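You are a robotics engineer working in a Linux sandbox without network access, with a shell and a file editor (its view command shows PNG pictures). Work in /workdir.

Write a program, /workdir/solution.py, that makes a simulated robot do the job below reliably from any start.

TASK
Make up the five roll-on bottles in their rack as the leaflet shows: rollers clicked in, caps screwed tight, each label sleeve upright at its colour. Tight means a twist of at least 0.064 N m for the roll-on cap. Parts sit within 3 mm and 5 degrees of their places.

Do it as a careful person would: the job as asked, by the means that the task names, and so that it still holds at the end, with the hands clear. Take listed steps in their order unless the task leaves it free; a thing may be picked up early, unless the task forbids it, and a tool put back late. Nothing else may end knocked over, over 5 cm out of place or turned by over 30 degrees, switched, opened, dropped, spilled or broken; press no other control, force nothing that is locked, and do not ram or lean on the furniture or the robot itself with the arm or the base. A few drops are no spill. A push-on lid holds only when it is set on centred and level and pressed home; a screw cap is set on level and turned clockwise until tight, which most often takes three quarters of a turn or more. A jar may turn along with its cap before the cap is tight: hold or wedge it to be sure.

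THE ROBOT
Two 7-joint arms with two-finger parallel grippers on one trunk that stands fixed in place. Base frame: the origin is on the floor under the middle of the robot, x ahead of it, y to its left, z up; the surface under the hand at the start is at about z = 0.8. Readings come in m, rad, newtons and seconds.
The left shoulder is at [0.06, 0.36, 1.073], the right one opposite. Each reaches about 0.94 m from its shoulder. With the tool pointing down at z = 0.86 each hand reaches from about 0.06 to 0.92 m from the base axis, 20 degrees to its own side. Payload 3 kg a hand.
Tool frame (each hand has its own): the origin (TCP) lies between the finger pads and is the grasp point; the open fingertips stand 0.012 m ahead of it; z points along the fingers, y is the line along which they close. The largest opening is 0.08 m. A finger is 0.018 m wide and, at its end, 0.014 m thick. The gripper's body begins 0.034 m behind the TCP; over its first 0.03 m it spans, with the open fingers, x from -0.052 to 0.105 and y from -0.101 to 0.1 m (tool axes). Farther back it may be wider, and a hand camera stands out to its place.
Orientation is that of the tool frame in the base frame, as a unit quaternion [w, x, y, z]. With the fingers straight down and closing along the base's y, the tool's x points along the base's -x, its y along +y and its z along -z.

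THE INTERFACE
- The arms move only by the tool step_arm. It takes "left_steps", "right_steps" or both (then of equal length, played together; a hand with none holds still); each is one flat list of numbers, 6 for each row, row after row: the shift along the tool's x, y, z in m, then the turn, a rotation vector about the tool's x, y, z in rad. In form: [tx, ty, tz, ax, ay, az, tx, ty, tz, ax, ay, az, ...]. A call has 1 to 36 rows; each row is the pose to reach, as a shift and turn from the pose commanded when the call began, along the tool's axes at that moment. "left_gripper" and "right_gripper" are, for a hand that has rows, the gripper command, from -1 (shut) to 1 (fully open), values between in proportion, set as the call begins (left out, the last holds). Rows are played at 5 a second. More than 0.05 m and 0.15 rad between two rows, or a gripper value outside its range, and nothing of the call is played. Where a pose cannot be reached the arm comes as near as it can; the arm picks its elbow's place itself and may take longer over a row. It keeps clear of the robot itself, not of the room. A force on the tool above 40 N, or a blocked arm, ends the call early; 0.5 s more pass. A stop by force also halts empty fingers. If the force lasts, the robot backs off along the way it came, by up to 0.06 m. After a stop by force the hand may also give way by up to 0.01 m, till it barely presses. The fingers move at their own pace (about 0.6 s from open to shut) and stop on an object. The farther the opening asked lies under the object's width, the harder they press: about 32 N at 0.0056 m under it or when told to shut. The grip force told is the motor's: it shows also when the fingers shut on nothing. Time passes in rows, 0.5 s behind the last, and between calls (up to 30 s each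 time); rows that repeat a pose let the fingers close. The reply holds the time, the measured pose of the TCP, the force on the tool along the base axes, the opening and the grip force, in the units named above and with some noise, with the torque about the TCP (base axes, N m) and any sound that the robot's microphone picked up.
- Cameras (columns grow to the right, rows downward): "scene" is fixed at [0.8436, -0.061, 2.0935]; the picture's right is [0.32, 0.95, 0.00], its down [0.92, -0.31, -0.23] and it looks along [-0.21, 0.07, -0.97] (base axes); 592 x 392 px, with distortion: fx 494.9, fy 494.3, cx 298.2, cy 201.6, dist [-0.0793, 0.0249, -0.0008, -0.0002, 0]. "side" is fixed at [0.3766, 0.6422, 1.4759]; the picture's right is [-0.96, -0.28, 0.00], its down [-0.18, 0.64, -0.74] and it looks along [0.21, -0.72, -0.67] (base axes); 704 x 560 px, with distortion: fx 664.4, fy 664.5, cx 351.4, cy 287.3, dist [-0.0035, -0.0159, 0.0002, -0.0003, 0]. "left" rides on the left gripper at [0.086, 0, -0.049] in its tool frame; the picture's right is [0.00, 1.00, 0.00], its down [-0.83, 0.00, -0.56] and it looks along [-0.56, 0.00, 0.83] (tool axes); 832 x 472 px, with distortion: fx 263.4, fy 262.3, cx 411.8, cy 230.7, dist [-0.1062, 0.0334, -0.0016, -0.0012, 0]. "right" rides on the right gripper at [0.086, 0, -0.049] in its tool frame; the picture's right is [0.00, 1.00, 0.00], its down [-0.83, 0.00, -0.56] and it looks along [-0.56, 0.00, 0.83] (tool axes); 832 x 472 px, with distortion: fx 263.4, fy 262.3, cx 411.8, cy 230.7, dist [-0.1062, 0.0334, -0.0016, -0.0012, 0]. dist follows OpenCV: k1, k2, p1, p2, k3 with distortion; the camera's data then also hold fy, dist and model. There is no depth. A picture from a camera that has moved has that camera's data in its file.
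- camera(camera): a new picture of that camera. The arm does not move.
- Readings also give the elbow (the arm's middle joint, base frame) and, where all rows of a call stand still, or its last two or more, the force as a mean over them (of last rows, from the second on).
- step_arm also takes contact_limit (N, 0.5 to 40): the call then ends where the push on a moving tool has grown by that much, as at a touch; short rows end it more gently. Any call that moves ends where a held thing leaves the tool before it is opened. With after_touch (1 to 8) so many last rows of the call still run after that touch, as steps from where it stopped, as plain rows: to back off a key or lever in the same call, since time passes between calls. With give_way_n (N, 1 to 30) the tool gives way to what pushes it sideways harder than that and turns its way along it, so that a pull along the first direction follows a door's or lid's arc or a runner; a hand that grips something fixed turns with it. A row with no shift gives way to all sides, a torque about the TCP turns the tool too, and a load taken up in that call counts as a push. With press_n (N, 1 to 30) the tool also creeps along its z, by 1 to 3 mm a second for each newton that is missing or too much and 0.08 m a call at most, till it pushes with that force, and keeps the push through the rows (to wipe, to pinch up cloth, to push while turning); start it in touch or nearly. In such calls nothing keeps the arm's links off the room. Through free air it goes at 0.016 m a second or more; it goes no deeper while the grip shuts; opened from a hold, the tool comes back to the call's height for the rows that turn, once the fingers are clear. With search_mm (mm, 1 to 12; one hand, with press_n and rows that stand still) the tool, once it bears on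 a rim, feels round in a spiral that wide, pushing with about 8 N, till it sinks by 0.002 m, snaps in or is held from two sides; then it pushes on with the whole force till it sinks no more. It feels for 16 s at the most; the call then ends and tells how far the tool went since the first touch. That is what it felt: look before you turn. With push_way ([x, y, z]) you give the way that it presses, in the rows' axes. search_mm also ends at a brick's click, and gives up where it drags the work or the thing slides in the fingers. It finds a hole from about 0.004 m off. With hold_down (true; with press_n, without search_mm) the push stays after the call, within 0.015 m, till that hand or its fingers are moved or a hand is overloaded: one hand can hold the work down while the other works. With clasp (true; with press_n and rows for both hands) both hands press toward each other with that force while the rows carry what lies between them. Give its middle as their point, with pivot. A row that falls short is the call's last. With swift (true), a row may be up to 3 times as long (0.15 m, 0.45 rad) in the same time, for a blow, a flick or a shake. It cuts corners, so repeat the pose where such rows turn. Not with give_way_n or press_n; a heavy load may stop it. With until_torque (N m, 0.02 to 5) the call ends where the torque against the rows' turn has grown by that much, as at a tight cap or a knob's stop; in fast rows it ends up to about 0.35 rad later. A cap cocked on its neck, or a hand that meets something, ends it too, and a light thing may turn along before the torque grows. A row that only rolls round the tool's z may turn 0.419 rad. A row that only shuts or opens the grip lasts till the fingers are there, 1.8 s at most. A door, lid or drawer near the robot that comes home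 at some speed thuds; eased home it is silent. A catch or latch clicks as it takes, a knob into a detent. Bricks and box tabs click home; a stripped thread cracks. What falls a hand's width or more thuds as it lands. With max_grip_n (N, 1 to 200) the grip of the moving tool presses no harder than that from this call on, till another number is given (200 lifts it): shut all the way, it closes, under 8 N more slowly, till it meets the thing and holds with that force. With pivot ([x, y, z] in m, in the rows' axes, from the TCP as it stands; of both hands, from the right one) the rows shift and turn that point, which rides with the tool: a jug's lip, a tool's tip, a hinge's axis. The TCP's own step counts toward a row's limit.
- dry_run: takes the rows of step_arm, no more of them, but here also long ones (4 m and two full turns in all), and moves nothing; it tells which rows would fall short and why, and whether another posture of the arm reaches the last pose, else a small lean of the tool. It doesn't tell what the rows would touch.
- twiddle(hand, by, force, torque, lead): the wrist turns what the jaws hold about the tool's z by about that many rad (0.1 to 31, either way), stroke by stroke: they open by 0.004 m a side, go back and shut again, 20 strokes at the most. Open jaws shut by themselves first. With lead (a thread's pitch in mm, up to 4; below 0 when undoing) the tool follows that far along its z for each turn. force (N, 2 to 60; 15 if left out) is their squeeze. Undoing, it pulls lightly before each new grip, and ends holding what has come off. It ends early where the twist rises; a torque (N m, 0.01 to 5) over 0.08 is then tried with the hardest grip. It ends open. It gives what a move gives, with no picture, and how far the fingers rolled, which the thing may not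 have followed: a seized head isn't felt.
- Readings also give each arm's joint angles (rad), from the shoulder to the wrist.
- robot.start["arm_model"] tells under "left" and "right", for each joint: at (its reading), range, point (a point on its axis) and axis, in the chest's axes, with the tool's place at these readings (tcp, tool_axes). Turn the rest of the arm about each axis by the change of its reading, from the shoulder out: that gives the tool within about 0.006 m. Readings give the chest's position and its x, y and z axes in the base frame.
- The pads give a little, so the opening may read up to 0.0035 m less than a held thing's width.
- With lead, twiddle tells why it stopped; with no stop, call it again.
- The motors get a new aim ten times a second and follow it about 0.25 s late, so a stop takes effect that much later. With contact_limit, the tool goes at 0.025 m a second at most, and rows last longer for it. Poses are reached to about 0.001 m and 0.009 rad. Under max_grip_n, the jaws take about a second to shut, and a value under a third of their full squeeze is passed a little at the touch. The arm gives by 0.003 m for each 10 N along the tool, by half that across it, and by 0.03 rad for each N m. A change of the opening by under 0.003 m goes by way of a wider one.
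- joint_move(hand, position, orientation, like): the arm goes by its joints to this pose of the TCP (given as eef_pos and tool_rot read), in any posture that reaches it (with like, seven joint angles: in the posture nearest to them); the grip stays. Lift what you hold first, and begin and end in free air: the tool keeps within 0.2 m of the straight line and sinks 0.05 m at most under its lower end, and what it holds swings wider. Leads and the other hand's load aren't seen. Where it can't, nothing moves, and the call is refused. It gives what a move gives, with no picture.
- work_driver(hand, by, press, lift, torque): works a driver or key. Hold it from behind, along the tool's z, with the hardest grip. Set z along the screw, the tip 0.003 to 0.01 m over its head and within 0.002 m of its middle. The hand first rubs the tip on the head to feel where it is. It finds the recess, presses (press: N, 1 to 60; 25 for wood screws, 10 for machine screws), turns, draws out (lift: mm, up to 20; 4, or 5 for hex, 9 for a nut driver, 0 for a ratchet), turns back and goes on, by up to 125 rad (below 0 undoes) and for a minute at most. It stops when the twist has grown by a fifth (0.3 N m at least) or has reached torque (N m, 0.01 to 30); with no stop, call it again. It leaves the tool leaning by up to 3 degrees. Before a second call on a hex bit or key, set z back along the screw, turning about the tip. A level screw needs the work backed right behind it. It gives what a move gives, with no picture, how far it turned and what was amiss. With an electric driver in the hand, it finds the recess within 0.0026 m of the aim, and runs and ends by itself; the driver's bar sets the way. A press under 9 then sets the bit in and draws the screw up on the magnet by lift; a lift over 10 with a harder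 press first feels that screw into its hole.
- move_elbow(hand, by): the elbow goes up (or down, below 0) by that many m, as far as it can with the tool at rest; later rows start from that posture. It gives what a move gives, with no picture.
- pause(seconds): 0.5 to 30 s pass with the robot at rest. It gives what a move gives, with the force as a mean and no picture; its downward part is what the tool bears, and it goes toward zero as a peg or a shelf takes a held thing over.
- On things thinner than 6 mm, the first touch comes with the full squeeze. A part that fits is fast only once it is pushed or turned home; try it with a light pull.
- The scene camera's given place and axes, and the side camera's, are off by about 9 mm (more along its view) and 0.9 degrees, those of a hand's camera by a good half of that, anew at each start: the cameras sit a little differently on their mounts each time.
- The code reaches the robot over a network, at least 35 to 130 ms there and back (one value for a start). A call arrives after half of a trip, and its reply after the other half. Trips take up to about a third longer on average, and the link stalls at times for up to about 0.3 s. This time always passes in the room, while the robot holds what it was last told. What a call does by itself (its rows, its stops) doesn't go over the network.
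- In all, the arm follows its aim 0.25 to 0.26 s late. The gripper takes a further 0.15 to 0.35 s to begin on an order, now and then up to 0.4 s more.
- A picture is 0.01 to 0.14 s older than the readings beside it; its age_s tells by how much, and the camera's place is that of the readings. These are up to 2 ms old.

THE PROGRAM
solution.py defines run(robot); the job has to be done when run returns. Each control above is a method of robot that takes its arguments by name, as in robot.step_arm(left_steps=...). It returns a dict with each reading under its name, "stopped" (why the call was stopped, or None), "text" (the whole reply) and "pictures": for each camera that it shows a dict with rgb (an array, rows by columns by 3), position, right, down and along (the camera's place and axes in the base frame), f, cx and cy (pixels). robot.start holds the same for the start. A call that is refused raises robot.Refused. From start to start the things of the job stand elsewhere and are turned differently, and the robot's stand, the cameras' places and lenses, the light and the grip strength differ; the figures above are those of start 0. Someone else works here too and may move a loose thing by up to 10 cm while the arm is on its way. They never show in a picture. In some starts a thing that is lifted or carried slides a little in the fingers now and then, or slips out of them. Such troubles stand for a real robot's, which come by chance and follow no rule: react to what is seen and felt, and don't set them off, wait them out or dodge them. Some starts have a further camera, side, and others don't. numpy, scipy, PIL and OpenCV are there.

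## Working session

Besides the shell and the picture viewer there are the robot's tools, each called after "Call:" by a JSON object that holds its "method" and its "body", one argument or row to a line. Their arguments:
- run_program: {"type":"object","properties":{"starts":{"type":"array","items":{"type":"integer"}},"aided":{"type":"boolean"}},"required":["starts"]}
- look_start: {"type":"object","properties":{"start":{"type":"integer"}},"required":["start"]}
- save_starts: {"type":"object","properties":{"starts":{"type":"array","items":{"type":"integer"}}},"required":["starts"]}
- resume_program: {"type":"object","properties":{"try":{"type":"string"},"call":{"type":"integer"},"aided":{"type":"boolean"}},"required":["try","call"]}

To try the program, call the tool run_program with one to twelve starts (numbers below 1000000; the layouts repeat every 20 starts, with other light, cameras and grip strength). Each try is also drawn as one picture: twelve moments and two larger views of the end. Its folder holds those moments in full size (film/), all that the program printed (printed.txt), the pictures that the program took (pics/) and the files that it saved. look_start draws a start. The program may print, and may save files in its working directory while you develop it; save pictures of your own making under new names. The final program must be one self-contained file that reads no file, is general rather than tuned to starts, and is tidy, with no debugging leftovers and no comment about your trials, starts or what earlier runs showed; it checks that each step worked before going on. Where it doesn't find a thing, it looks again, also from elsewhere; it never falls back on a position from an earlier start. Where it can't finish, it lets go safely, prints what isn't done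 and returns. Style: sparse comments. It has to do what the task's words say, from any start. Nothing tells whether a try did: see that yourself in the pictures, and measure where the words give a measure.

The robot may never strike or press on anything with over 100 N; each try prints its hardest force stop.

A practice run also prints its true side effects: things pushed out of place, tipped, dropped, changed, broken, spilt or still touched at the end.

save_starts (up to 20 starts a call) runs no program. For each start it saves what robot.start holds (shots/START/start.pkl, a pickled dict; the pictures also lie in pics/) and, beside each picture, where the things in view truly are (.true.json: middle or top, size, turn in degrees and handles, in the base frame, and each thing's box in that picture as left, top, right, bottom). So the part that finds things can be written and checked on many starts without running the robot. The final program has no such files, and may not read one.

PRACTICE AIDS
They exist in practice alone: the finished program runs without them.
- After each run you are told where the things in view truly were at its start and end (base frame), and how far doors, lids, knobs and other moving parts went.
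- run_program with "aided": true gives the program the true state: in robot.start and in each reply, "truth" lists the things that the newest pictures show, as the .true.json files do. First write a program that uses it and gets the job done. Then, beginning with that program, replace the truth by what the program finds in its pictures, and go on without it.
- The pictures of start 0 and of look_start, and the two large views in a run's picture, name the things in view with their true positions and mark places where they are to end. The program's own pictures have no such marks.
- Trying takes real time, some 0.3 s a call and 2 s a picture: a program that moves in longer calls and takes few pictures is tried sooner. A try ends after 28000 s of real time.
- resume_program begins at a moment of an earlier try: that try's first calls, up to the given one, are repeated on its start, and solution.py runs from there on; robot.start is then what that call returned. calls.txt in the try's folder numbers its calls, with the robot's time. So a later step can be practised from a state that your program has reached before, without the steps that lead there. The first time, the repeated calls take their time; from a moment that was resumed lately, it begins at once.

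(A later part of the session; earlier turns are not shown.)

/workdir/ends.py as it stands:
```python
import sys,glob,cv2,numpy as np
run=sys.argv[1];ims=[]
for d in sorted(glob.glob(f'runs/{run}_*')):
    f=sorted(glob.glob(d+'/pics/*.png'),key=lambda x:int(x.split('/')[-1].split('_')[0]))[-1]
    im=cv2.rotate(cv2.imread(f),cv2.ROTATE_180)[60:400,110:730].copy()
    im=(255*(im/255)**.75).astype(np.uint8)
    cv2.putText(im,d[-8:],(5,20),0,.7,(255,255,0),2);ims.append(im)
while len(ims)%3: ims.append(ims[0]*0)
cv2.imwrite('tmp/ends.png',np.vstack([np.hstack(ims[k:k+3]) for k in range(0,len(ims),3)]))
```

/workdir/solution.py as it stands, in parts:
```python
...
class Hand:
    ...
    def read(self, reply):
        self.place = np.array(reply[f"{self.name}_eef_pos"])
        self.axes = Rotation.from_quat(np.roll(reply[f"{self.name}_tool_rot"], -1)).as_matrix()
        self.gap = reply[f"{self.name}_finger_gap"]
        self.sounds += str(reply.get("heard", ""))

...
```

Call:
{"method": "run_program", "body": {
  "starts": [241,250,251,252,253,254,255,256,257,258,259]
}}

```text
start 241: the program ran to its end; ended at 1264 s after 731 calls; force stops 0; side effects: none; picture: runs/044_start241/film.png
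truly, at the start (base frame, m): bottle rack middle [0.722, 0.103, 0.814], turned -93.0 degrees; roll-on bottle middle [0.565, 0.326, 0.834], turned 81.0 degrees; purple label sleeve middle [0.616, 0.046, 0.813], turned 71.0 degrees; roll-on bottle middle [0.552, 0.405, 0.834], turned 63.0 degrees; green label sleeve middle [0.59, 0.27, 0.813], turned 176.0 degrees; roll-on bottle middle [0.623, 0.346, 0.834], turned -91.0 degrees; yellow label sleeve middle [0.624, -0.013, 0.813], turned -107.0 degrees; roll-on bottle middle [0.683, 0.273, 0.834], turned -56.0 degrees; pink label sleeve middle [0.62, 0.126, 0.813], turned -7.0 degrees; roll-on bottle middle [0.713, 0.391, 0.834], turned -126.0 degrees; blue label sleeve middle [0.641, 0.198, 0.813], turned 129.0 degrees; roller insert middle [0.56, 0.45, 0.812], turned -98.0 degrees; roll-on cap middle [0.547, -0.05, 0.816], turned 79.0 degrees; roller insert middle [0.565, -0.091, 0.812], turned 70.0 degrees; roll-on cap middle [0.643, -0.306, 0.816], turned 115.0 degrees; roller insert middle [0.68, -0.06, 0.812], turned 76.0 degrees
truly, at the end (base frame, m): bottle rack middle [0.723, 0.102, 0.814], turned -93.0 degrees; roll-on bottle middle [0.725, 0.002, 0.842], turned 113.0 degrees; purple label sleeve middle [0.737, 0.202, 0.841], turned 144.0 degrees; roll-on bottle middle [0.733, 0.152, 0.842], turned 8.0 degrees; green label sleeve middle [0.733, 0.151, 0.841], turned -137.0 degrees; roll-on bottle middle [0.731, 0.101, 0.842], turned -66.0 degrees; yellow label sleeve middle [0.731, 0.101, 0.841], turned -58.0 degrees; roll-on bottle middle [0.728, 0.052, 0.842], turned -30.0 degrees; pink label sleeve middle [0.729, 0.052, 0.841], turned 41.0 degrees; roll-on bottle middle [0.737, 0.202, 0.842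], turned -152.0 degrees; blue label sleeve middle [0.725, 0.002, 0.841], turned 177.0 degrees; roller insert middle [0.725, 0.002, 0.88], turned -107.0 degrees; roll-on cap middle [0.731, 0.101, 0.881], turned 104.0 degrees; roller insert middle [0.728, 0.052, 0.88], turned 85.0 degrees; roll-on cap middle [0.725, 0.002, 0.881], turned 113.0 degrees; roller insert middle [0.737, 0.202, 0.88], turned -3.0 degrees
Setback: the roller stands upright after all.
All five bottles are made up.

start 250: the program ran to its end; ended at 1325 s after 736 calls; force stops 0; side effects: none; picture: runs/044_start250/film.png
truly, at the start (base frame, m): bottle rack middle [0.775, 0.052, 0.814], turned -94.0 degrees; roll-on bottle middle [0.633, 0.305, 0.834], turned -106.0 degrees; purple label sleeve middle [0.669, -0.022, 0.813], turned -89.0 degrees; roll-on bottle middle [0.639, 0.255, 0.834], turned -120.0 degrees; green label sleeve middle [0.698, 0.166, 0.813], turned 166.0 degrees; roll-on bottle middle [0.663, 0.364, 0.834], turned 118.0 degrees; yellow label sleeve middle [0.682, -0.075, 0.813], turned -103.0 degrees; roll-on bottle middle [0.805, 0.229, 0.834], turned -13.0 degrees; pink label sleeve middle [0.659, 0.028, 0.813], turned -101.0 degrees; roll-on bottle middle [0.701, 0.287, 0.834], turned 41.0 degrees; blue label sleeve middle [0.688, 0.096, 0.813], turned -91.0 degrees; roller insert middle [0.763, 0.282, 0.812], turned -18.0 degrees; roll-on cap middle [0.596, -0.098, 0.816], turned -123.0 degrees; roller insert middle [0.635, 0.11, 0.812], turned 114.0 degrees; roll-on cap middle [0.674, -0.259, 0.816], turned -47.0 degrees; roller insert middle [0.567, 0.175, 0.812], turned 24.0 degrees
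truly, at the end (base frame, m): bottle rack middle [0.759, 0.06, 0.814], turned -95.0 degrees; roll-on bottle middle [0.763, 0.009, 0.842], turned -53.0 degrees; purple label sleeve middle [0.776, 0.158, 0.841], turned -5.0 degrees; roll-on bottle middle [0.759, -0.041, 0.842], turned -106.0 degrees; green label sleeve middle [0.771, 0.109, 0.841], turned -144.0 degrees; roll-on bottle middle [0.771, 0.108, 0.842], turned 141.0 degrees; yellow label sleeve middle [0.767, 0.059, 0.841], turned -46.0 degrees; roll-on bottle middle [0.776, 0.158, 0.842], turned -39.0 degrees; pink label sleeve middle [0.763, 0.009, 0.841], turned -47.0 degrees; roll-on bottle middle [0.767, 0.059, 0.842], turned 53.0 degrees; blue label sleeve middle [0.759, -0.04, 0.841], turned -38.0 degrees; roller insert middle [0.776, 0.158, 0.88], turned -31.0 degrees; roll-on cap middle [0.776, 0.158, 0.881], turned -139.0 degrees; roller insert middle [0.771, 0.108, 0.88], turned 99.0 degrees; roll-on cap middle [0.763, 0.009, 0.881], turned -59.0 degrees; roller insert middle [0.767, 0.059, 0.88], turned 1.0 degrees
Setback: the roller is not between the fingers.
All five bottles are made up.

start 251: the program ran to its end; ended at 1406 s after 858 calls; force stops 0; side effects: none; picture: runs/044_start251/film.png
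truly, at the start (base frame, m): bottle rack middle [0.728, 0.1, 0.814], turned -90.0 degrees; roll-on bottle middle [0.662, 0.146, 0.834], turned 160.0 degrees; purple label sleeve middle [0.632, 0.029, 0.813], turned -112.0 degrees; roll-on bottle middle [0.564, 0.255, 0.834], turned 104.0 degrees; green label sleeve middle [0.636, 0.21, 0.813], turned -112.0 degrees; roll-on bottle middle [0.74, 0.334, 0.834], turned 94.0 degrees; yellow label sleeve middle [0.636, -0.025, 0.813], turned -89.0 degrees; roll-on bottle middle [0.636, 0.301, 0.834], turned -55.0 degrees; pink label sleeve middle [0.627, 0.08, 0.813], turned -91.0 degrees; roll-on bottle middle [0.653, 0.394, 0.834], turned 7.0 degrees; blue label sleeve middle [0.611, 0.139, 0.813], turned 61.0 degrees; roller insert middle [0.582, 0.313, 0.812], turned -136.0 degrees; roll-on cap middle [0.584, -0.044, 0.816], turned -63.0 degrees; roller insert middle [0.523, 0.288, 0.812], turned 176.0 degrees; roll-on cap middle [0.661, -0.317, 0.816], turned 165.0 degrees; roller insert middle [0.513, 0.12, 0.812], turned -121.0 degrees
truly, at the end (base frame, m): bottle rack middle [0.728, 0.101, 0.814], turned -89.0 degrees; roll-on bottle middle [0.736, 0.001, 0.842], turned 96.0 degrees; purple label sleeve middle [0.734, 0.202, 0.841], turned -119.0 degrees; roll-on bottle middle [0.736, 0.051, 0.842], turned 53.0 degrees; green label sleeve middle [0.735, 0.151, 0.841], turned -154.0 degrees; roll-on bottle middle [0.735, 0.201, 0.842], turned 75.0 degrees; yellow label sleeve middle [0.736, 0.101, 0.841], turned -131.0 degrees; roll-on bottle middle [0.736, 0.101, 0.842], turned -101.0 degrees; pink label sleeve middle [0.736, 0.051, 0.841], turned -127.0 degrees; roll-on bottle middle [0.735, 0.151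, 0.842], turned -57.0 degrees; blue label sleeve middle [0.736, 0.002, 0.841], turned 37.0 degrees; roller insert middle [0.735, 0.201, 0.88], turned -155.0 degrees; roll-on cap middle [0.735, 0.151, 0.881], turned -35.0 degrees; roller insert middle [0.735, 0.151, 0.88], turned 153.0 degrees; roll-on cap middle [0.736, 0.001, 0.881], turned 122.0 degrees; roller insert middle [0.736, 0.101, 0.88], turned -130.0 degrees
All five bottles are made up.

start 252: the program ran to its end; ended at 1360 s after 798 calls; force stops 0; side effects: none; picture: runs/044_start252/film.png
truly, at the start (base frame, m): bottle rack middle [0.728, 0.067, 0.814], turned -90.0 degrees; roll-on bottle middle [0.628, 0.358, 0.834], turned -5.0 degrees; purple label sleeve middle [0.613, -0.031, 0.813], turned -31.0 degrees; roll-on bottle middle [0.686, 0.375, 0.834], turned -103.0 degrees; green label sleeve middle [0.595, 0.226, 0.813], turned 27.0 degrees; roll-on bottle middle [0.655, 0.156, 0.834], turned 172.0 degrees; yellow label sleeve middle [0.652, -0.108, 0.813], turned -65.0 degrees; roll-on bottle middle [0.703, 0.248, 0.834], turned -81.0 degrees; pink label sleeve middle [0.653, 0.029, 0.813], turned -115.0 degrees; roll-on bottle middle [0.592, 0.313, 0.834], turned -119.0 degrees; blue label sleeve middle [0.625, 0.087, 0.813], turned -42.0 degrees; roller insert middle [0.513, -0.039, 0.812], turned 59.0 degrees; roll-on cap middle [0.569, -0.221, 0.816], turned 105.0 degrees; roller insert middle [0.678, -0.162, 0.812], turned -87.0 degrees; roll-on cap middle [0.645, -0.364, 0.816], turned 0.0 degrees; roller insert middle [0.568, -0.059, 0.812], turned 19.0 degrees
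truly, at the end (base frame, m): bottle rack middle [0.73, 0.068, 0.814], turned -90.0 degrees; roll-on bottle middle [0.737, 0.118, 0.842], turned 0.0 degrees; purple label sleeve middle [0.738, 0.169, 0.841], turned 4.0 degrees; roll-on bottle middle [0.737, 0.169, 0.842], turned -123.0 degrees; green label sleeve middle [0.737, 0.119, 0.841], turned 49.0 degrees; roll-on bottle middle [0.738, -0.032, 0.842], turned -165.0 degrees; yellow label sleeve middle [0.738, 0.068, 0.841], turned -29.0 degrees; roll-on bottle middle [0.738, 0.068, 0.842], turned -57.0 degrees; pink label sleeve middle [0.738, 0.018, 0.841], turned -73.0 degrees; roll-on bottle middle [0.738, 0.018, 0.842], turned -99.0 degrees; blue label sleeve middle [0.738, -0.032, 0.841], turned -78.0 degrees; roller insert middle [0.737, 0.118, 0.88], turned 28.0 degrees; roll-on cap middle [0.737, 0.169, 0.881], turned 92.0 degrees; roller insert middle [0.738, 0.018, 0.88], turned -102.0 degrees; roll-on cap middle [0.738, -0.032, 0.881], turned -10.0 degrees; roller insert middle [0.738, 0.068, 0.88], turned 82.0 degrees
All five bottles are made up.

start 253: the program ran to its end; ended at 1245 s after 727 calls; force stops 0; side effects: none; picture: runs/044_start253/film.png
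truly, at the start (base frame, m): bottle rack middle [0.732, 0.056, 0.814], turned -87.0 degrees; roll-on bottle middle [0.541, 0.197, 0.834], turned 115.0 degrees; purple label sleeve middle [0.638, 0.0, 0.813], turned -89.0 degrees; roll-on bottle middle [0.533, 0.318, 0.834], turned 141.0 degrees; green label sleeve middle [0.655, 0.178, 0.813], turned -91.0 degrees; roll-on bottle middle [0.55, 0.255, 0.834], turned 127.0 degrees; yellow label sleeve middle [0.627, -0.071, 0.813], turned -100.0 degrees; roll-on bottle middle [0.726, 0.23, 0.834], turned -21.0 degrees; pink label sleeve middle [0.658, 0.048, 0.813], turned -92.0 degrees; roll-on bottle middle [0.669, 0.286, 0.834], turned 58.0 degrees; blue label sleeve middle [0.635, 0.118, 0.813], turned -76.0 degrees; roller insert middle [0.595, 0.076, 0.812], turned 30.0 degrees; roll-on cap middle [0.581, -0.243, 0.816], turned -85.0 degrees; roller insert middle [0.645, -0.241, 0.812], turned 74.0 degrees; roll-on cap middle [0.602, -0.328, 0.816], turned -34.0 degrees; roller insert middle [0.756, -0.118, 0.812], turned -90.0 degrees
truly, at the end (base frame, m): bottle rack middle [0.732, 0.057, 0.814], turned -87.0 degrees; roll-on bottle middle [0.746, -0.042, 0.842], turned 63.0 degrees; purple label sleeve middle [0.734, 0.157, 0.841], turned -161.0 degrees; roll-on bottle middle [0.74, 0.057, 0.842], turned 102.0 degrees; green label sleeve middle [0.738, 0.106, 0.841], turned -132.0 degrees; roll-on bottle middle [0.744, 0.007, 0.842], turned 56.0 degrees; yellow label sleeve middle [0.74, 0.057, 0.841], turned -143.0 degrees; roll-on bottle middle [0.735, 0.157, 0.842], turned -35.0 degrees; pink label sleeve middle [0.744, 0.008, 0.841], turned -134.0 degrees; roll-on bottle middle [0.738, 0.106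, 0.842], turned 11.0 degrees; blue label sleeve middle [0.745, -0.042, 0.841], turned -118.0 degrees; roller insert middle [0.738, 0.106, 0.88], turned 26.0 degrees; roll-on cap middle [0.74, 0.057, 0.881], turned -119.0 degrees; roller insert middle [0.746, -0.042, 0.88], turned 58.0 degrees; roll-on cap middle [0.746, -0.042, 0.881], turned -41.0 degrees; roller insert middle [0.744, 0.007, 0.88], turned -101.0 degrees
All five bottles are made up.

start 254: the program ran to its end; ended at 1229 s after 697 calls; force stops 0; side effects: none; picture: runs/044_start254/film.png
truly, at the start (base frame, m): bottle rack middle [0.716, 0.116, 0.814], turned -88.0 degrees; roll-on bottle middle [0.631, 0.377, 0.834], turned -67.0 degrees; purple label sleeve middle [0.619, 0.069, 0.813], turned -142.0 degrees; roll-on bottle middle [0.545, 0.348, 0.834], turned -76.0 degrees; green label sleeve middle [0.64, 0.26, 0.813], turned 155.0 degrees; roll-on bottle middle [0.593, 0.32, 0.834], turned 67.0 degrees; yellow label sleeve middle [0.676, -0.101, 0.813], turned 148.0 degrees; roll-on bottle middle [0.707, 0.291, 0.834], turned 108.0 degrees; pink label sleeve middle [0.644, 0.128, 0.813], turned -76.0 degrees; roll-on bottle middle [0.713, 0.373, 0.834], turned 53.0 degrees; blue label sleeve middle [0.643, 0.191, 0.813], turned -151.0 degrees; roller insert middle [0.762, 0.307, 0.812], turned 41.0 degrees; roll-on cap middle [0.53, -0.085, 0.816], turned -93.0 degrees; roller insert middle [0.617, 0.011, 0.812], turned -68.0 degrees; roll-on cap middle [0.611, -0.305, 0.816], turned -119.0 degrees; roller insert middle [0.609, 0.435, 0.812], turned -24.0 degrees
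truly, at the end (base frame, m): bottle rack middle [0.718, 0.116, 0.814], turned -88.0 degrees; roll-on bottle middle [0.724, 0.167, 0.842], turned -123.0 degrees; purple label sleeve middle [0.723, 0.216, 0.841], turned -82.0 degrees; roll-on bottle middle [0.728, 0.017, 0.842], turned -55.0 degrees; green label sleeve middle [0.723, 0.167, 0.841], turned 94.0 degrees; roll-on bottle middle [0.728, 0.067, 0.842], turned 14.0 degrees; yellow label sleeve middle [0.726, 0.116, 0.841], turned 94.0 degrees; roll-on bottle middle [0.726, 0.116, 0.842], turned 72.0 degrees; pink label sleeve middle [0.727, 0.067, 0.841], turned -130.0 degrees; roll-on bottle middle [0.723, 0.216, 0.842], turned 35.0 degrees; blue label sleeve middle [0.729, 0.017, 0.841], turned 160.0 degrees; roller insert middle [0.723, 0.216, 0.88], turned 25.0 degrees; roll-on cap middle [0.723, 0.216, 0.881], turned -100.0 degrees; roller insert middle [0.728, 0.017, 0.88], turned -89.0 degrees; roll-on cap middle [0.728, 0.067, 0.881], turned -160.0 degrees; roller insert middle [0.724, 0.167, 0.88], turned -38.0 degrees
Setback: the cap is not between the fingers.
All five bottles are made up.

start 255: the program ran to its end; ended at 1232 s after 719 calls; force stops 0; side effects: none; picture: runs/044_start255/film.png
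truly, at the start (base frame, m): bottle rack middle [0.728, 0.041, 0.814], turned 94.0 degrees; roll-on bottle middle [0.523, 0.168, 0.834], turned -144.0 degrees; purple label sleeve middle [0.636, -0.054, 0.813], turned -98.0 degrees; roll-on bottle middle [0.559, 0.32, 0.834], turned 160.0 degrees; green label sleeve middle [0.628, 0.213, 0.813], turned -18.0 degrees; roll-on bottle middle [0.705, 0.273, 0.834], turned 115.0 degrees; yellow label sleeve middle [0.651, -0.13, 0.813], turned -88.0 degrees; roll-on bottle middle [0.632, 0.149, 0.834], turned -177.0 degrees; pink label sleeve middle [0.624, 0.024, 0.813], turned -105.0 degrees; roll-on bottle middle [0.544, 0.226, 0.834], turned 155.0 degrees; blue label sleeve middle [0.647, 0.084, 0.813], turned 67.0 degrees; roller insert middle [0.592, -0.109, 0.812], turned 13.0 degrees; roll-on cap middle [0.558, -0.214, 0.816], turned 75.0 degrees; roller insert middle [0.603, -0.194, 0.812], turned 100.0 degrees; roll-on cap middle [0.631, -0.343, 0.816], turned 145.0 degrees; roller insert middle [0.511, 0.066, 0.812], turned 129.0 degrees
truly, at the end (base frame, m): bottle rack middle [0.728, 0.04, 0.814], turned 94.0 degrees; roll-on bottle middle [0.726, -0.06, 0.842], turned 159.0 degrees; purple label sleeve middle [0.726, -0.06, 0.841], turned -148.0 degrees; roll-on bottle middle [0.716, 0.09, 0.842], turned 110.0 degrees; green label sleeve middle [0.723, -0.01, 0.841], turned -63.0 degrees; roll-on bottle middle [0.713, 0.139, 0.842], turned 103.0 degrees; yellow label sleeve middle [0.72, 0.04, 0.841], turned -142.0 degrees; roll-on bottle middle [0.72, 0.04, 0.842], turned 136.0 degrees; pink label sleeve middle [0.716, 0.09, 0.841], turned -160.0 degrees; roll-on bottle middle [0.723, -0.01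, 0.842], turned 97.0 degrees; blue label sleeve middle [0.714, 0.14, 0.841], turned 13.0 degrees; roller insert middle [0.72, 0.04, 0.88], turned 1.0 degrees; roll-on cap middle [0.713, 0.139, 0.881], turned 72.0 degrees; roller insert middle [0.723, -0.01, 0.88], turned 84.0 degrees; roll-on cap middle [0.726, -0.06, 0.881], turned 132.0 degrees; roller insert middle [0.716, 0.09, 0.88], turned 111.0 degrees
All five bottles are made up.

start 256: the program ran to its end; ended at 1231 s after 704 calls; force stops 0; side effects: none; picture: runs/044_start256/film.png
truly, at the start (base frame, m): bottle rack middle [0.782, 0.111, 0.814], turned -93.0 degrees; roll-on bottle middle [0.636, 0.246, 0.834], turned 13.0 degrees; purple label sleeve middle [0.662, 0.028, 0.813], turned -150.0 degrees; roll-on bottle middle [0.688, 0.427, 0.834], turned -51.0 degrees; green label sleeve middle [0.743, 0.293, 0.813], turned -82.0 degrees; roll-on bottle middle [0.693, 0.277, 0.834], turned 29.0 degrees; yellow label sleeve middle [0.66, -0.037, 0.813], turned -93.0 degrees; roll-on bottle middle [0.795, 0.284, 0.834], turned -34.0 degrees; pink label sleeve middle [0.708, 0.22, 0.813], turned -68.0 degrees; roll-on bottle middle [0.68, 0.362, 0.834], turned 179.0 degrees; blue label sleeve middle [0.698, 0.106, 0.813], turned -61.0 degrees; roller insert middle [0.59, 0.304, 0.812], turned -30.0 degrees; roll-on cap middle [0.62, -0.098, 0.816], turned -56.0 degrees; roller insert middle [0.748, 0.346, 0.812], turned 80.0 degrees; roll-on cap middle [0.637, -0.169, 0.816], turned -106.0 degrees; roller insert middle [0.706, -0.268, 0.812], turned 123.0 degrees
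truly, at the end (base frame, m): bottle rack middle [0.766, 0.12, 0.814], turned -93.0 degrees; roll-on bottle middle [0.77, 0.02, 0.842], turned 30.0 degrees; purple label sleeve middle [0.78, 0.219, 0.841], turned -102.0 degrees; roll-on bottle middle [0.779, 0.219, 0.842], turned -68.0 degrees; green label sleeve middle [0.777, 0.169, 0.841], turned 15.0 degrees; roll-on bottle middle [0.772, 0.069, 0.842], turned 54.0 degrees; yellow label sleeve middle [0.774, 0.119, 0.841], turned -41.0 degrees; roll-on bottle middle [0.777, 0.169, 0.842], turned -22.0 degrees; pink label sleeve middle [0.773, 0.069, 0.841], turned 132.0 degrees; roll-on bottle middle [0.775, 0.12, 0.842], turned -148.0 degrees; blue label sleeve middle [0.77, 0.02, 0.841], turned -7.0 degrees; roller insert middle [0.777, 0.169, 0.88], turned -41.0 degrees; roll-on cap middle [0.779, 0.219, 0.881], turned -59.0 degrees; roller insert middle [0.779, 0.219, 0.88], turned 27.0 degrees; roll-on cap middle [0.777, 0.169, 0.881], turned -72.0 degrees; roller insert middle [0.77, 0.02, 0.88], turned 97.0 degrees
All five bottles are made up.

start 257: the program ran to its end; ended at 1355 s after 765 calls; force stops 0; side effects: none; picture: runs/044_start257/film.png
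truly, at the start (base frame, m): bottle rack middle [0.778, 0.05, 0.814], turned -90.0 degrees; roll-on bottle middle [0.66, 0.35, 0.834], turned -4.0 degrees; purple label sleeve middle [0.715, -0.047, 0.813], turned 92.0 degrees; roll-on bottle middle [0.589, 0.241, 0.834], turned -37.0 degrees; green label sleeve middle [0.719, 0.283, 0.813], turned -109.0 degrees; roll-on bottle middle [0.649, 0.28, 0.834], turned -110.0 degrees; yellow label sleeve middle [0.722, -0.123, 0.813], turned -81.0 degrees; roll-on bottle middle [0.785, 0.21, 0.834], turned -85.0 degrees; pink label sleeve middle [0.665, 0.036, 0.813], turned -167.0 degrees; roll-on bottle middle [0.745, 0.362, 0.834], turned 123.0 degrees; blue label sleeve middle [0.71, 0.173, 0.813], turned 162.0 degrees; roller insert middle [0.667, -0.119, 0.812], turned -101.0 degrees; roll-on cap middle [0.665, -0.204, 0.816], turned 118.0 degrees; roller insert middle [0.563, -0.048, 0.812], turned -122.0 degrees; roll-on cap middle [0.655, -0.322, 0.816], turned 155.0 degrees; roller insert middle [0.766, 0.291, 0.812], turned 142.0 degrees
truly, at the end (base frame, m): bottle rack middle [0.758, 0.04, 0.814], turned -91.0 degrees; roll-on bottle middle [0.766, 0.09, 0.842], turned -55.0 degrees; purple label sleeve middle [0.767, 0.139, 0.841], turned 92.0 degrees; roll-on bottle middle [0.765, -0.06, 0.842], turned -15.0 degrees; green label sleeve middle [0.766, 0.09, 0.841], turned -49.0 degrees; roll-on bottle middle [0.765, -0.01, 0.842], turned -78.0 degrees; yellow label sleeve middle [0.767, 0.039, 0.841], turned 73.0 degrees; roll-on bottle middle [0.766, 0.039, 0.842], turned -153.0 degrees; pink label sleeve middle [0.765, -0.01, 0.841], turned 133.0 degrees; roll-on bottle middle [0.767, 0.139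, 0.842], turned 122.0 degrees; blue label sleeve middle [0.765, -0.06, 0.841], turned -167.0 degrees; roller insert middle [0.766, 0.039, 0.88], turned -109.0 degrees; roll-on cap middle [0.766, 0.09, 0.88], turned 69.0 degrees; roller insert middle [0.765, -0.01, 0.88], turned -131.0 degrees; roll-on cap middle [0.765, -0.06, 0.881], turned 141.0 degrees; roller insert middle [0.767, 0.139, 0.88], turned 140.0 degrees
Setback: the blue sleeve is not where it was seen.
All five bottles are made up.

start 258: the program ran to its end; ended at 1360 s after 785 calls; force stops 0; side effects: none; picture: runs/044_start258/film.png
truly, at the start (base frame, m): bottle rack middle [0.778, 0.0, 0.814], turned -90.0 degrees; roll-on bottle middle [0.621, 0.162, 0.834], turned -70.0 degrees; purple label sleeve middle [0.671, -0.066, 0.813], turned -65.0 degrees; roll-on bottle middle [0.67, 0.183, 0.834], turned -78.0 degrees; green label sleeve middle [0.694, 0.118, 0.813], turned -172.0 degrees; roll-on bottle middle [0.691, 0.314, 0.834], turned 40.0 degrees; yellow label sleeve middle [0.703, -0.142, 0.813], turned -90.0 degrees; roll-on bottle middle [0.739, 0.199, 0.834], turned 160.0 degrees; pink label sleeve middle [0.702, 0.007, 0.813], turned -77.0 degrees; roll-on bottle middle [0.809, 0.255, 0.834], turned 5.0 degrees; blue label sleeve middle [0.707, 0.061, 0.813], turned -81.0 degrees; roller insert middle [0.591, -0.188, 0.812], turned 65.0 degrees; roll-on cap middle [0.652, -0.239, 0.816], turned -89.0 degrees; roller insert middle [0.736, 0.304, 0.812], turned -96.0 degrees; roll-on cap middle [0.618, -0.339, 0.816], turned 155.0 degrees; roller insert middle [0.626, 0.207, 0.812], turned -77.0 degrees
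truly, at the end (base frame, m): bottle rack middle [0.756, -0.011, 0.814], turned -90.0 degrees; roll-on bottle middle [0.765, -0.11, 0.842], turned -87.0 degrees; purple label sleeve middle [0.764, 0.089, 0.841], turned -23.0 degrees; roll-on bottle middle [0.765, -0.06, 0.842], turned -172.0 degrees; green label sleeve middle [0.764, 0.04, 0.841], turned 0.0 degrees; roll-on bottle middle [0.764, 0.04, 0.842], turned 65.0 degrees; yellow label sleeve middle [0.765, -0.01, 0.841], turned -136.0 degrees; roll-on bottle middle [0.764, -0.01, 0.842], turned 119.0 degrees; pink label sleeve middle [0.765, -0.06, 0.841], turned -66.0 degrees; roll-on bottle middle [0.764, 0.089, 0.842], turned -9.0 degrees; blue label sleeve middle [0.765, -0.111, 0.841], turned 164.0 degrees; roller insert middle [0.764, -0.01, 0.88], turned 55.0 degrees; roll-on cap middle [0.764, 0.089, 0.881], turned -98.0 degrees; roller insert middle [0.764, 0.089, 0.88], turned -111.0 degrees; roll-on cap middle [0.765, -0.06, 0.881], turned 171.0 degrees; roller insert middle [0.764, 0.04, 0.88], turned -94.0 degrees
All five bottles are made up.

start 259: the program ran to its end; ended at 1249 s after 713 calls; force stops 0; side effects: none; picture: runs/044_start259/film.png
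truly, at the start (base frame, m): bottle rack middle [0.728, 0.1, 0.814], turned -90.0 degrees; roll-on bottle middle [0.623, 0.282, 0.834], turned -88.0 degrees; purple label sleeve middle [0.642, 0.048, 0.813], turned -84.0 degrees; roll-on bottle middle [0.554, 0.354, 0.834], turned 149.0 degrees; green label sleeve middle [0.656, 0.222, 0.813], turned 106.0 degrees; roll-on bottle middle [0.755, 0.298, 0.834], turned 13.0 degrees; yellow label sleeve middle [0.677, -0.086, 0.813], turned -105.0 degrees; roll-on bottle middle [0.65, 0.337, 0.834], turned -125.0 degrees; pink label sleeve middle [0.636, 0.103, 0.813], turned -87.0 degrees; roll-on bottle middle [0.686, 0.39, 0.834], turned 136.0 degrees; blue label sleeve middle [0.606, 0.184, 0.813], turned -80.0 degrees; roller insert middle [0.511, 0.026, 0.812], turned 91.0 degrees; roll-on cap middle [0.549, -0.07, 0.816], turned -33.0 degrees; roller insert middle [0.547, 0.295, 0.812], turned 180.0 degrees; roll-on cap middle [0.608, -0.069, 0.816], turned -20.0 degrees; roller insert middle [0.545, -0.163, 0.812], turned -1.0 degrees
truly, at the end (base frame, m): bottle rack middle [0.73, 0.082, 0.814], turned -90.0 degrees; roll-on bottle middle [0.737, -0.019, 0.842], turned -57.0 degrees; purple label sleeve middle [0.739, 0.182, 0.841], turned -4.0 degrees; roll-on bottle middle [0.737, 0.032, 0.842], turned 87.0 degrees; green label sleeve middle [0.739, 0.132, 0.841], turned 154.0 degrees; roll-on bottle middle [0.738, 0.131, 0.842], turned -64.0 degrees; yellow label sleeve middle [0.737, 0.081, 0.841], turned -62.0 degrees; roll-on bottle middle [0.738, 0.082, 0.842], turned 170.0 degrees; pink label sleeve middle [0.737, 0.032, 0.841], turned -33.0 degrees; roll-on bottle middle [0.739, 0.182,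 0.842], turned 122.0 degrees; blue label sleeve middle [0.737, -0.019, 0.841], turned -30.0 degrees; roller insert middle [0.738, 0.082, 0.88], turned 67.0 degrees; roll-on cap middle [0.738, 0.131, 0.881], turned -76.0 degrees; roller insert middle [0.739, 0.182, 0.88], turned 165.0 degrees; roll-on cap middle [0.739, 0.182, 0.881], turned -30.0 degrees; roller insert middle [0.737, 0.032, 0.88], turned -38.0 degrees
All five bottles are made up.
```

```bash
cd /workdir && cmp solution.py tmp/final_v11.py && echo same && python -c "import ast;ast.parse(open('solution.py').read());print('parses')" && timeout 60 python - 044 < ends.py; ls -la tmp/ends.png
```

```text
same
parses
-rw-r--r-- 1 agent agent 4031181 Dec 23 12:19 tmp/ends.png
```

View /workdir/tmp/ends.png

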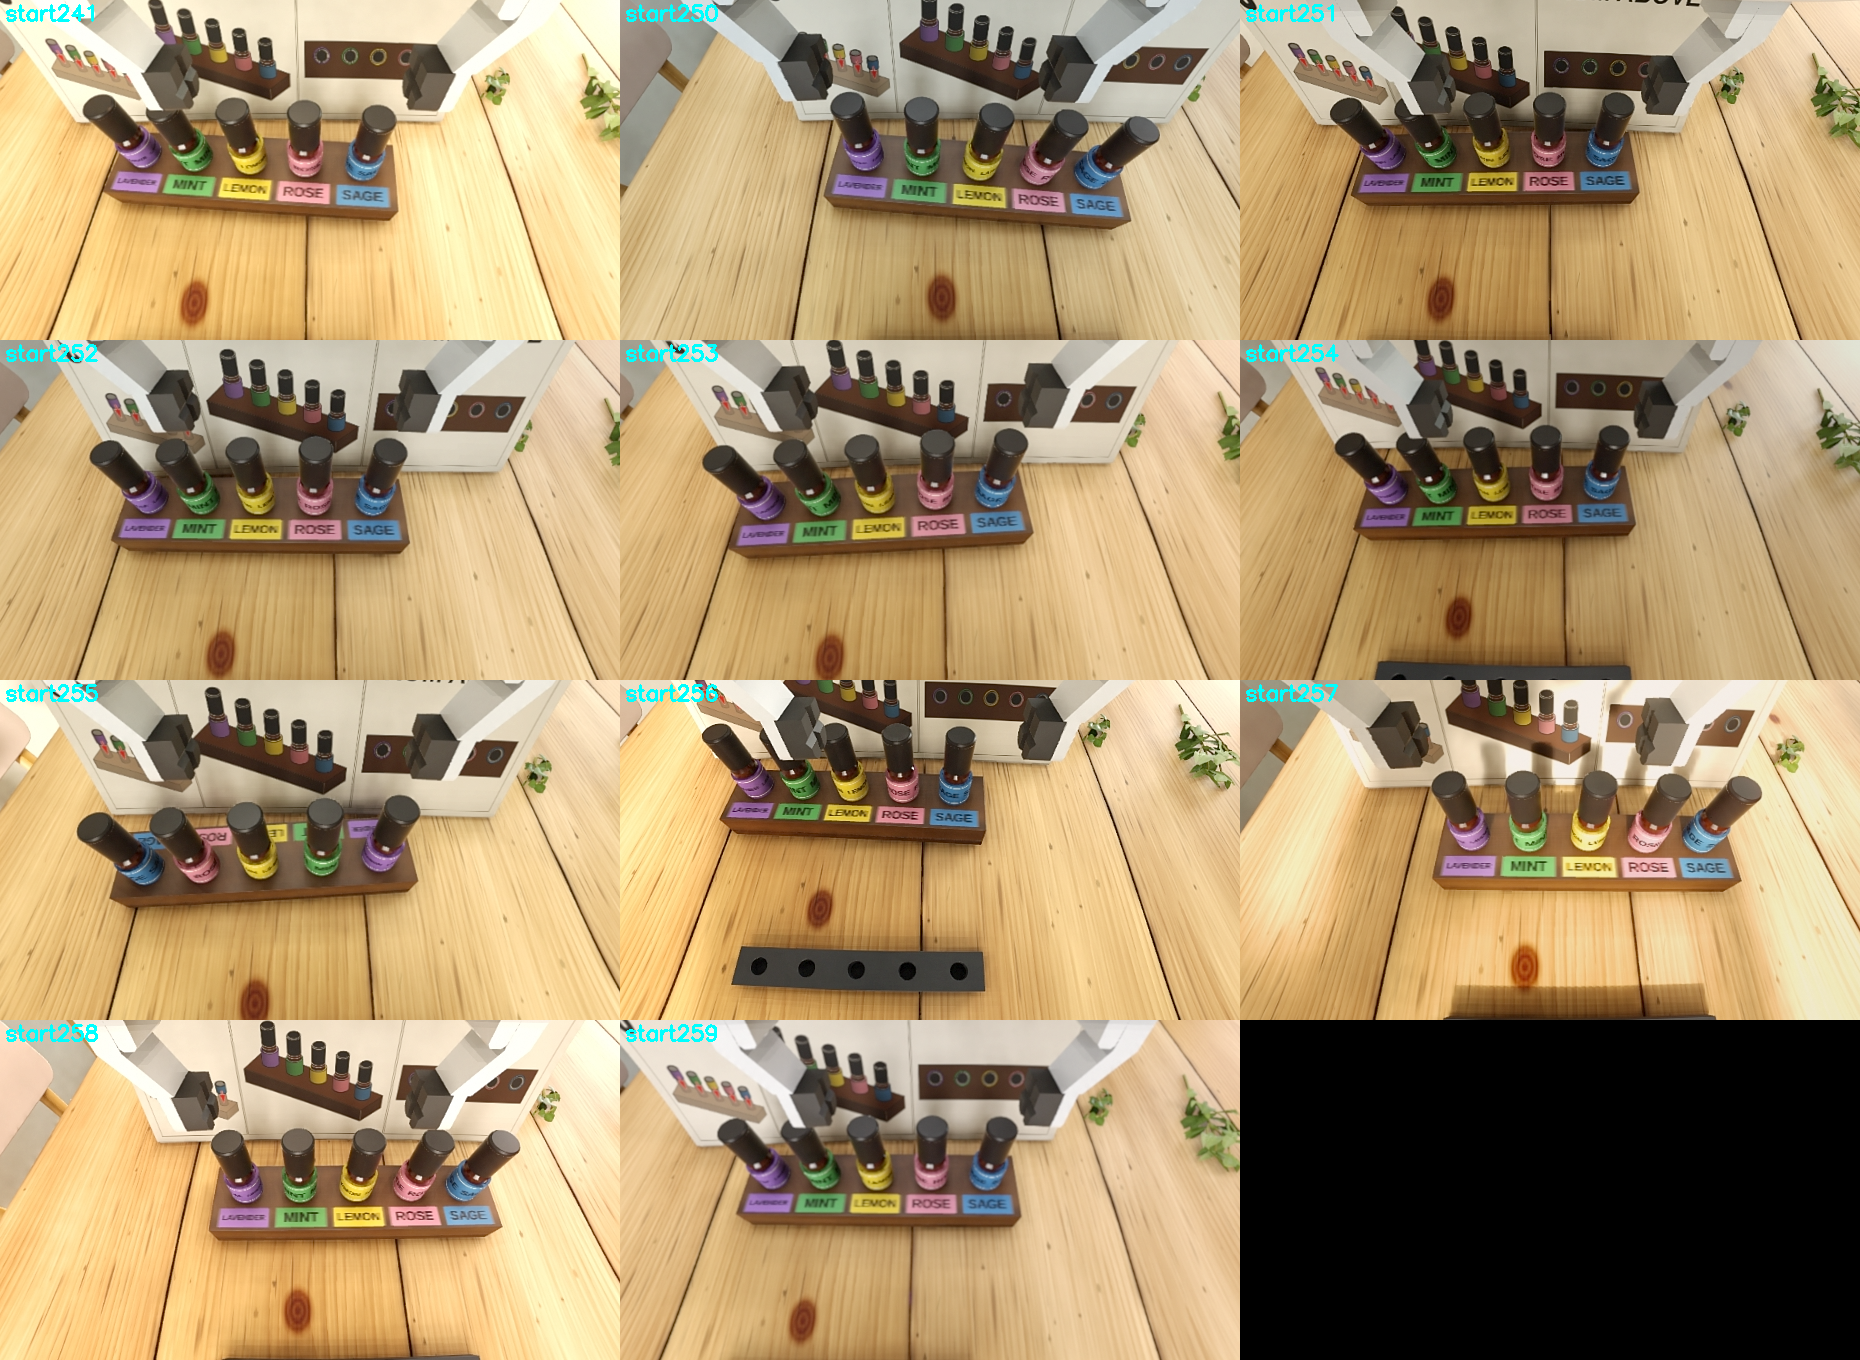

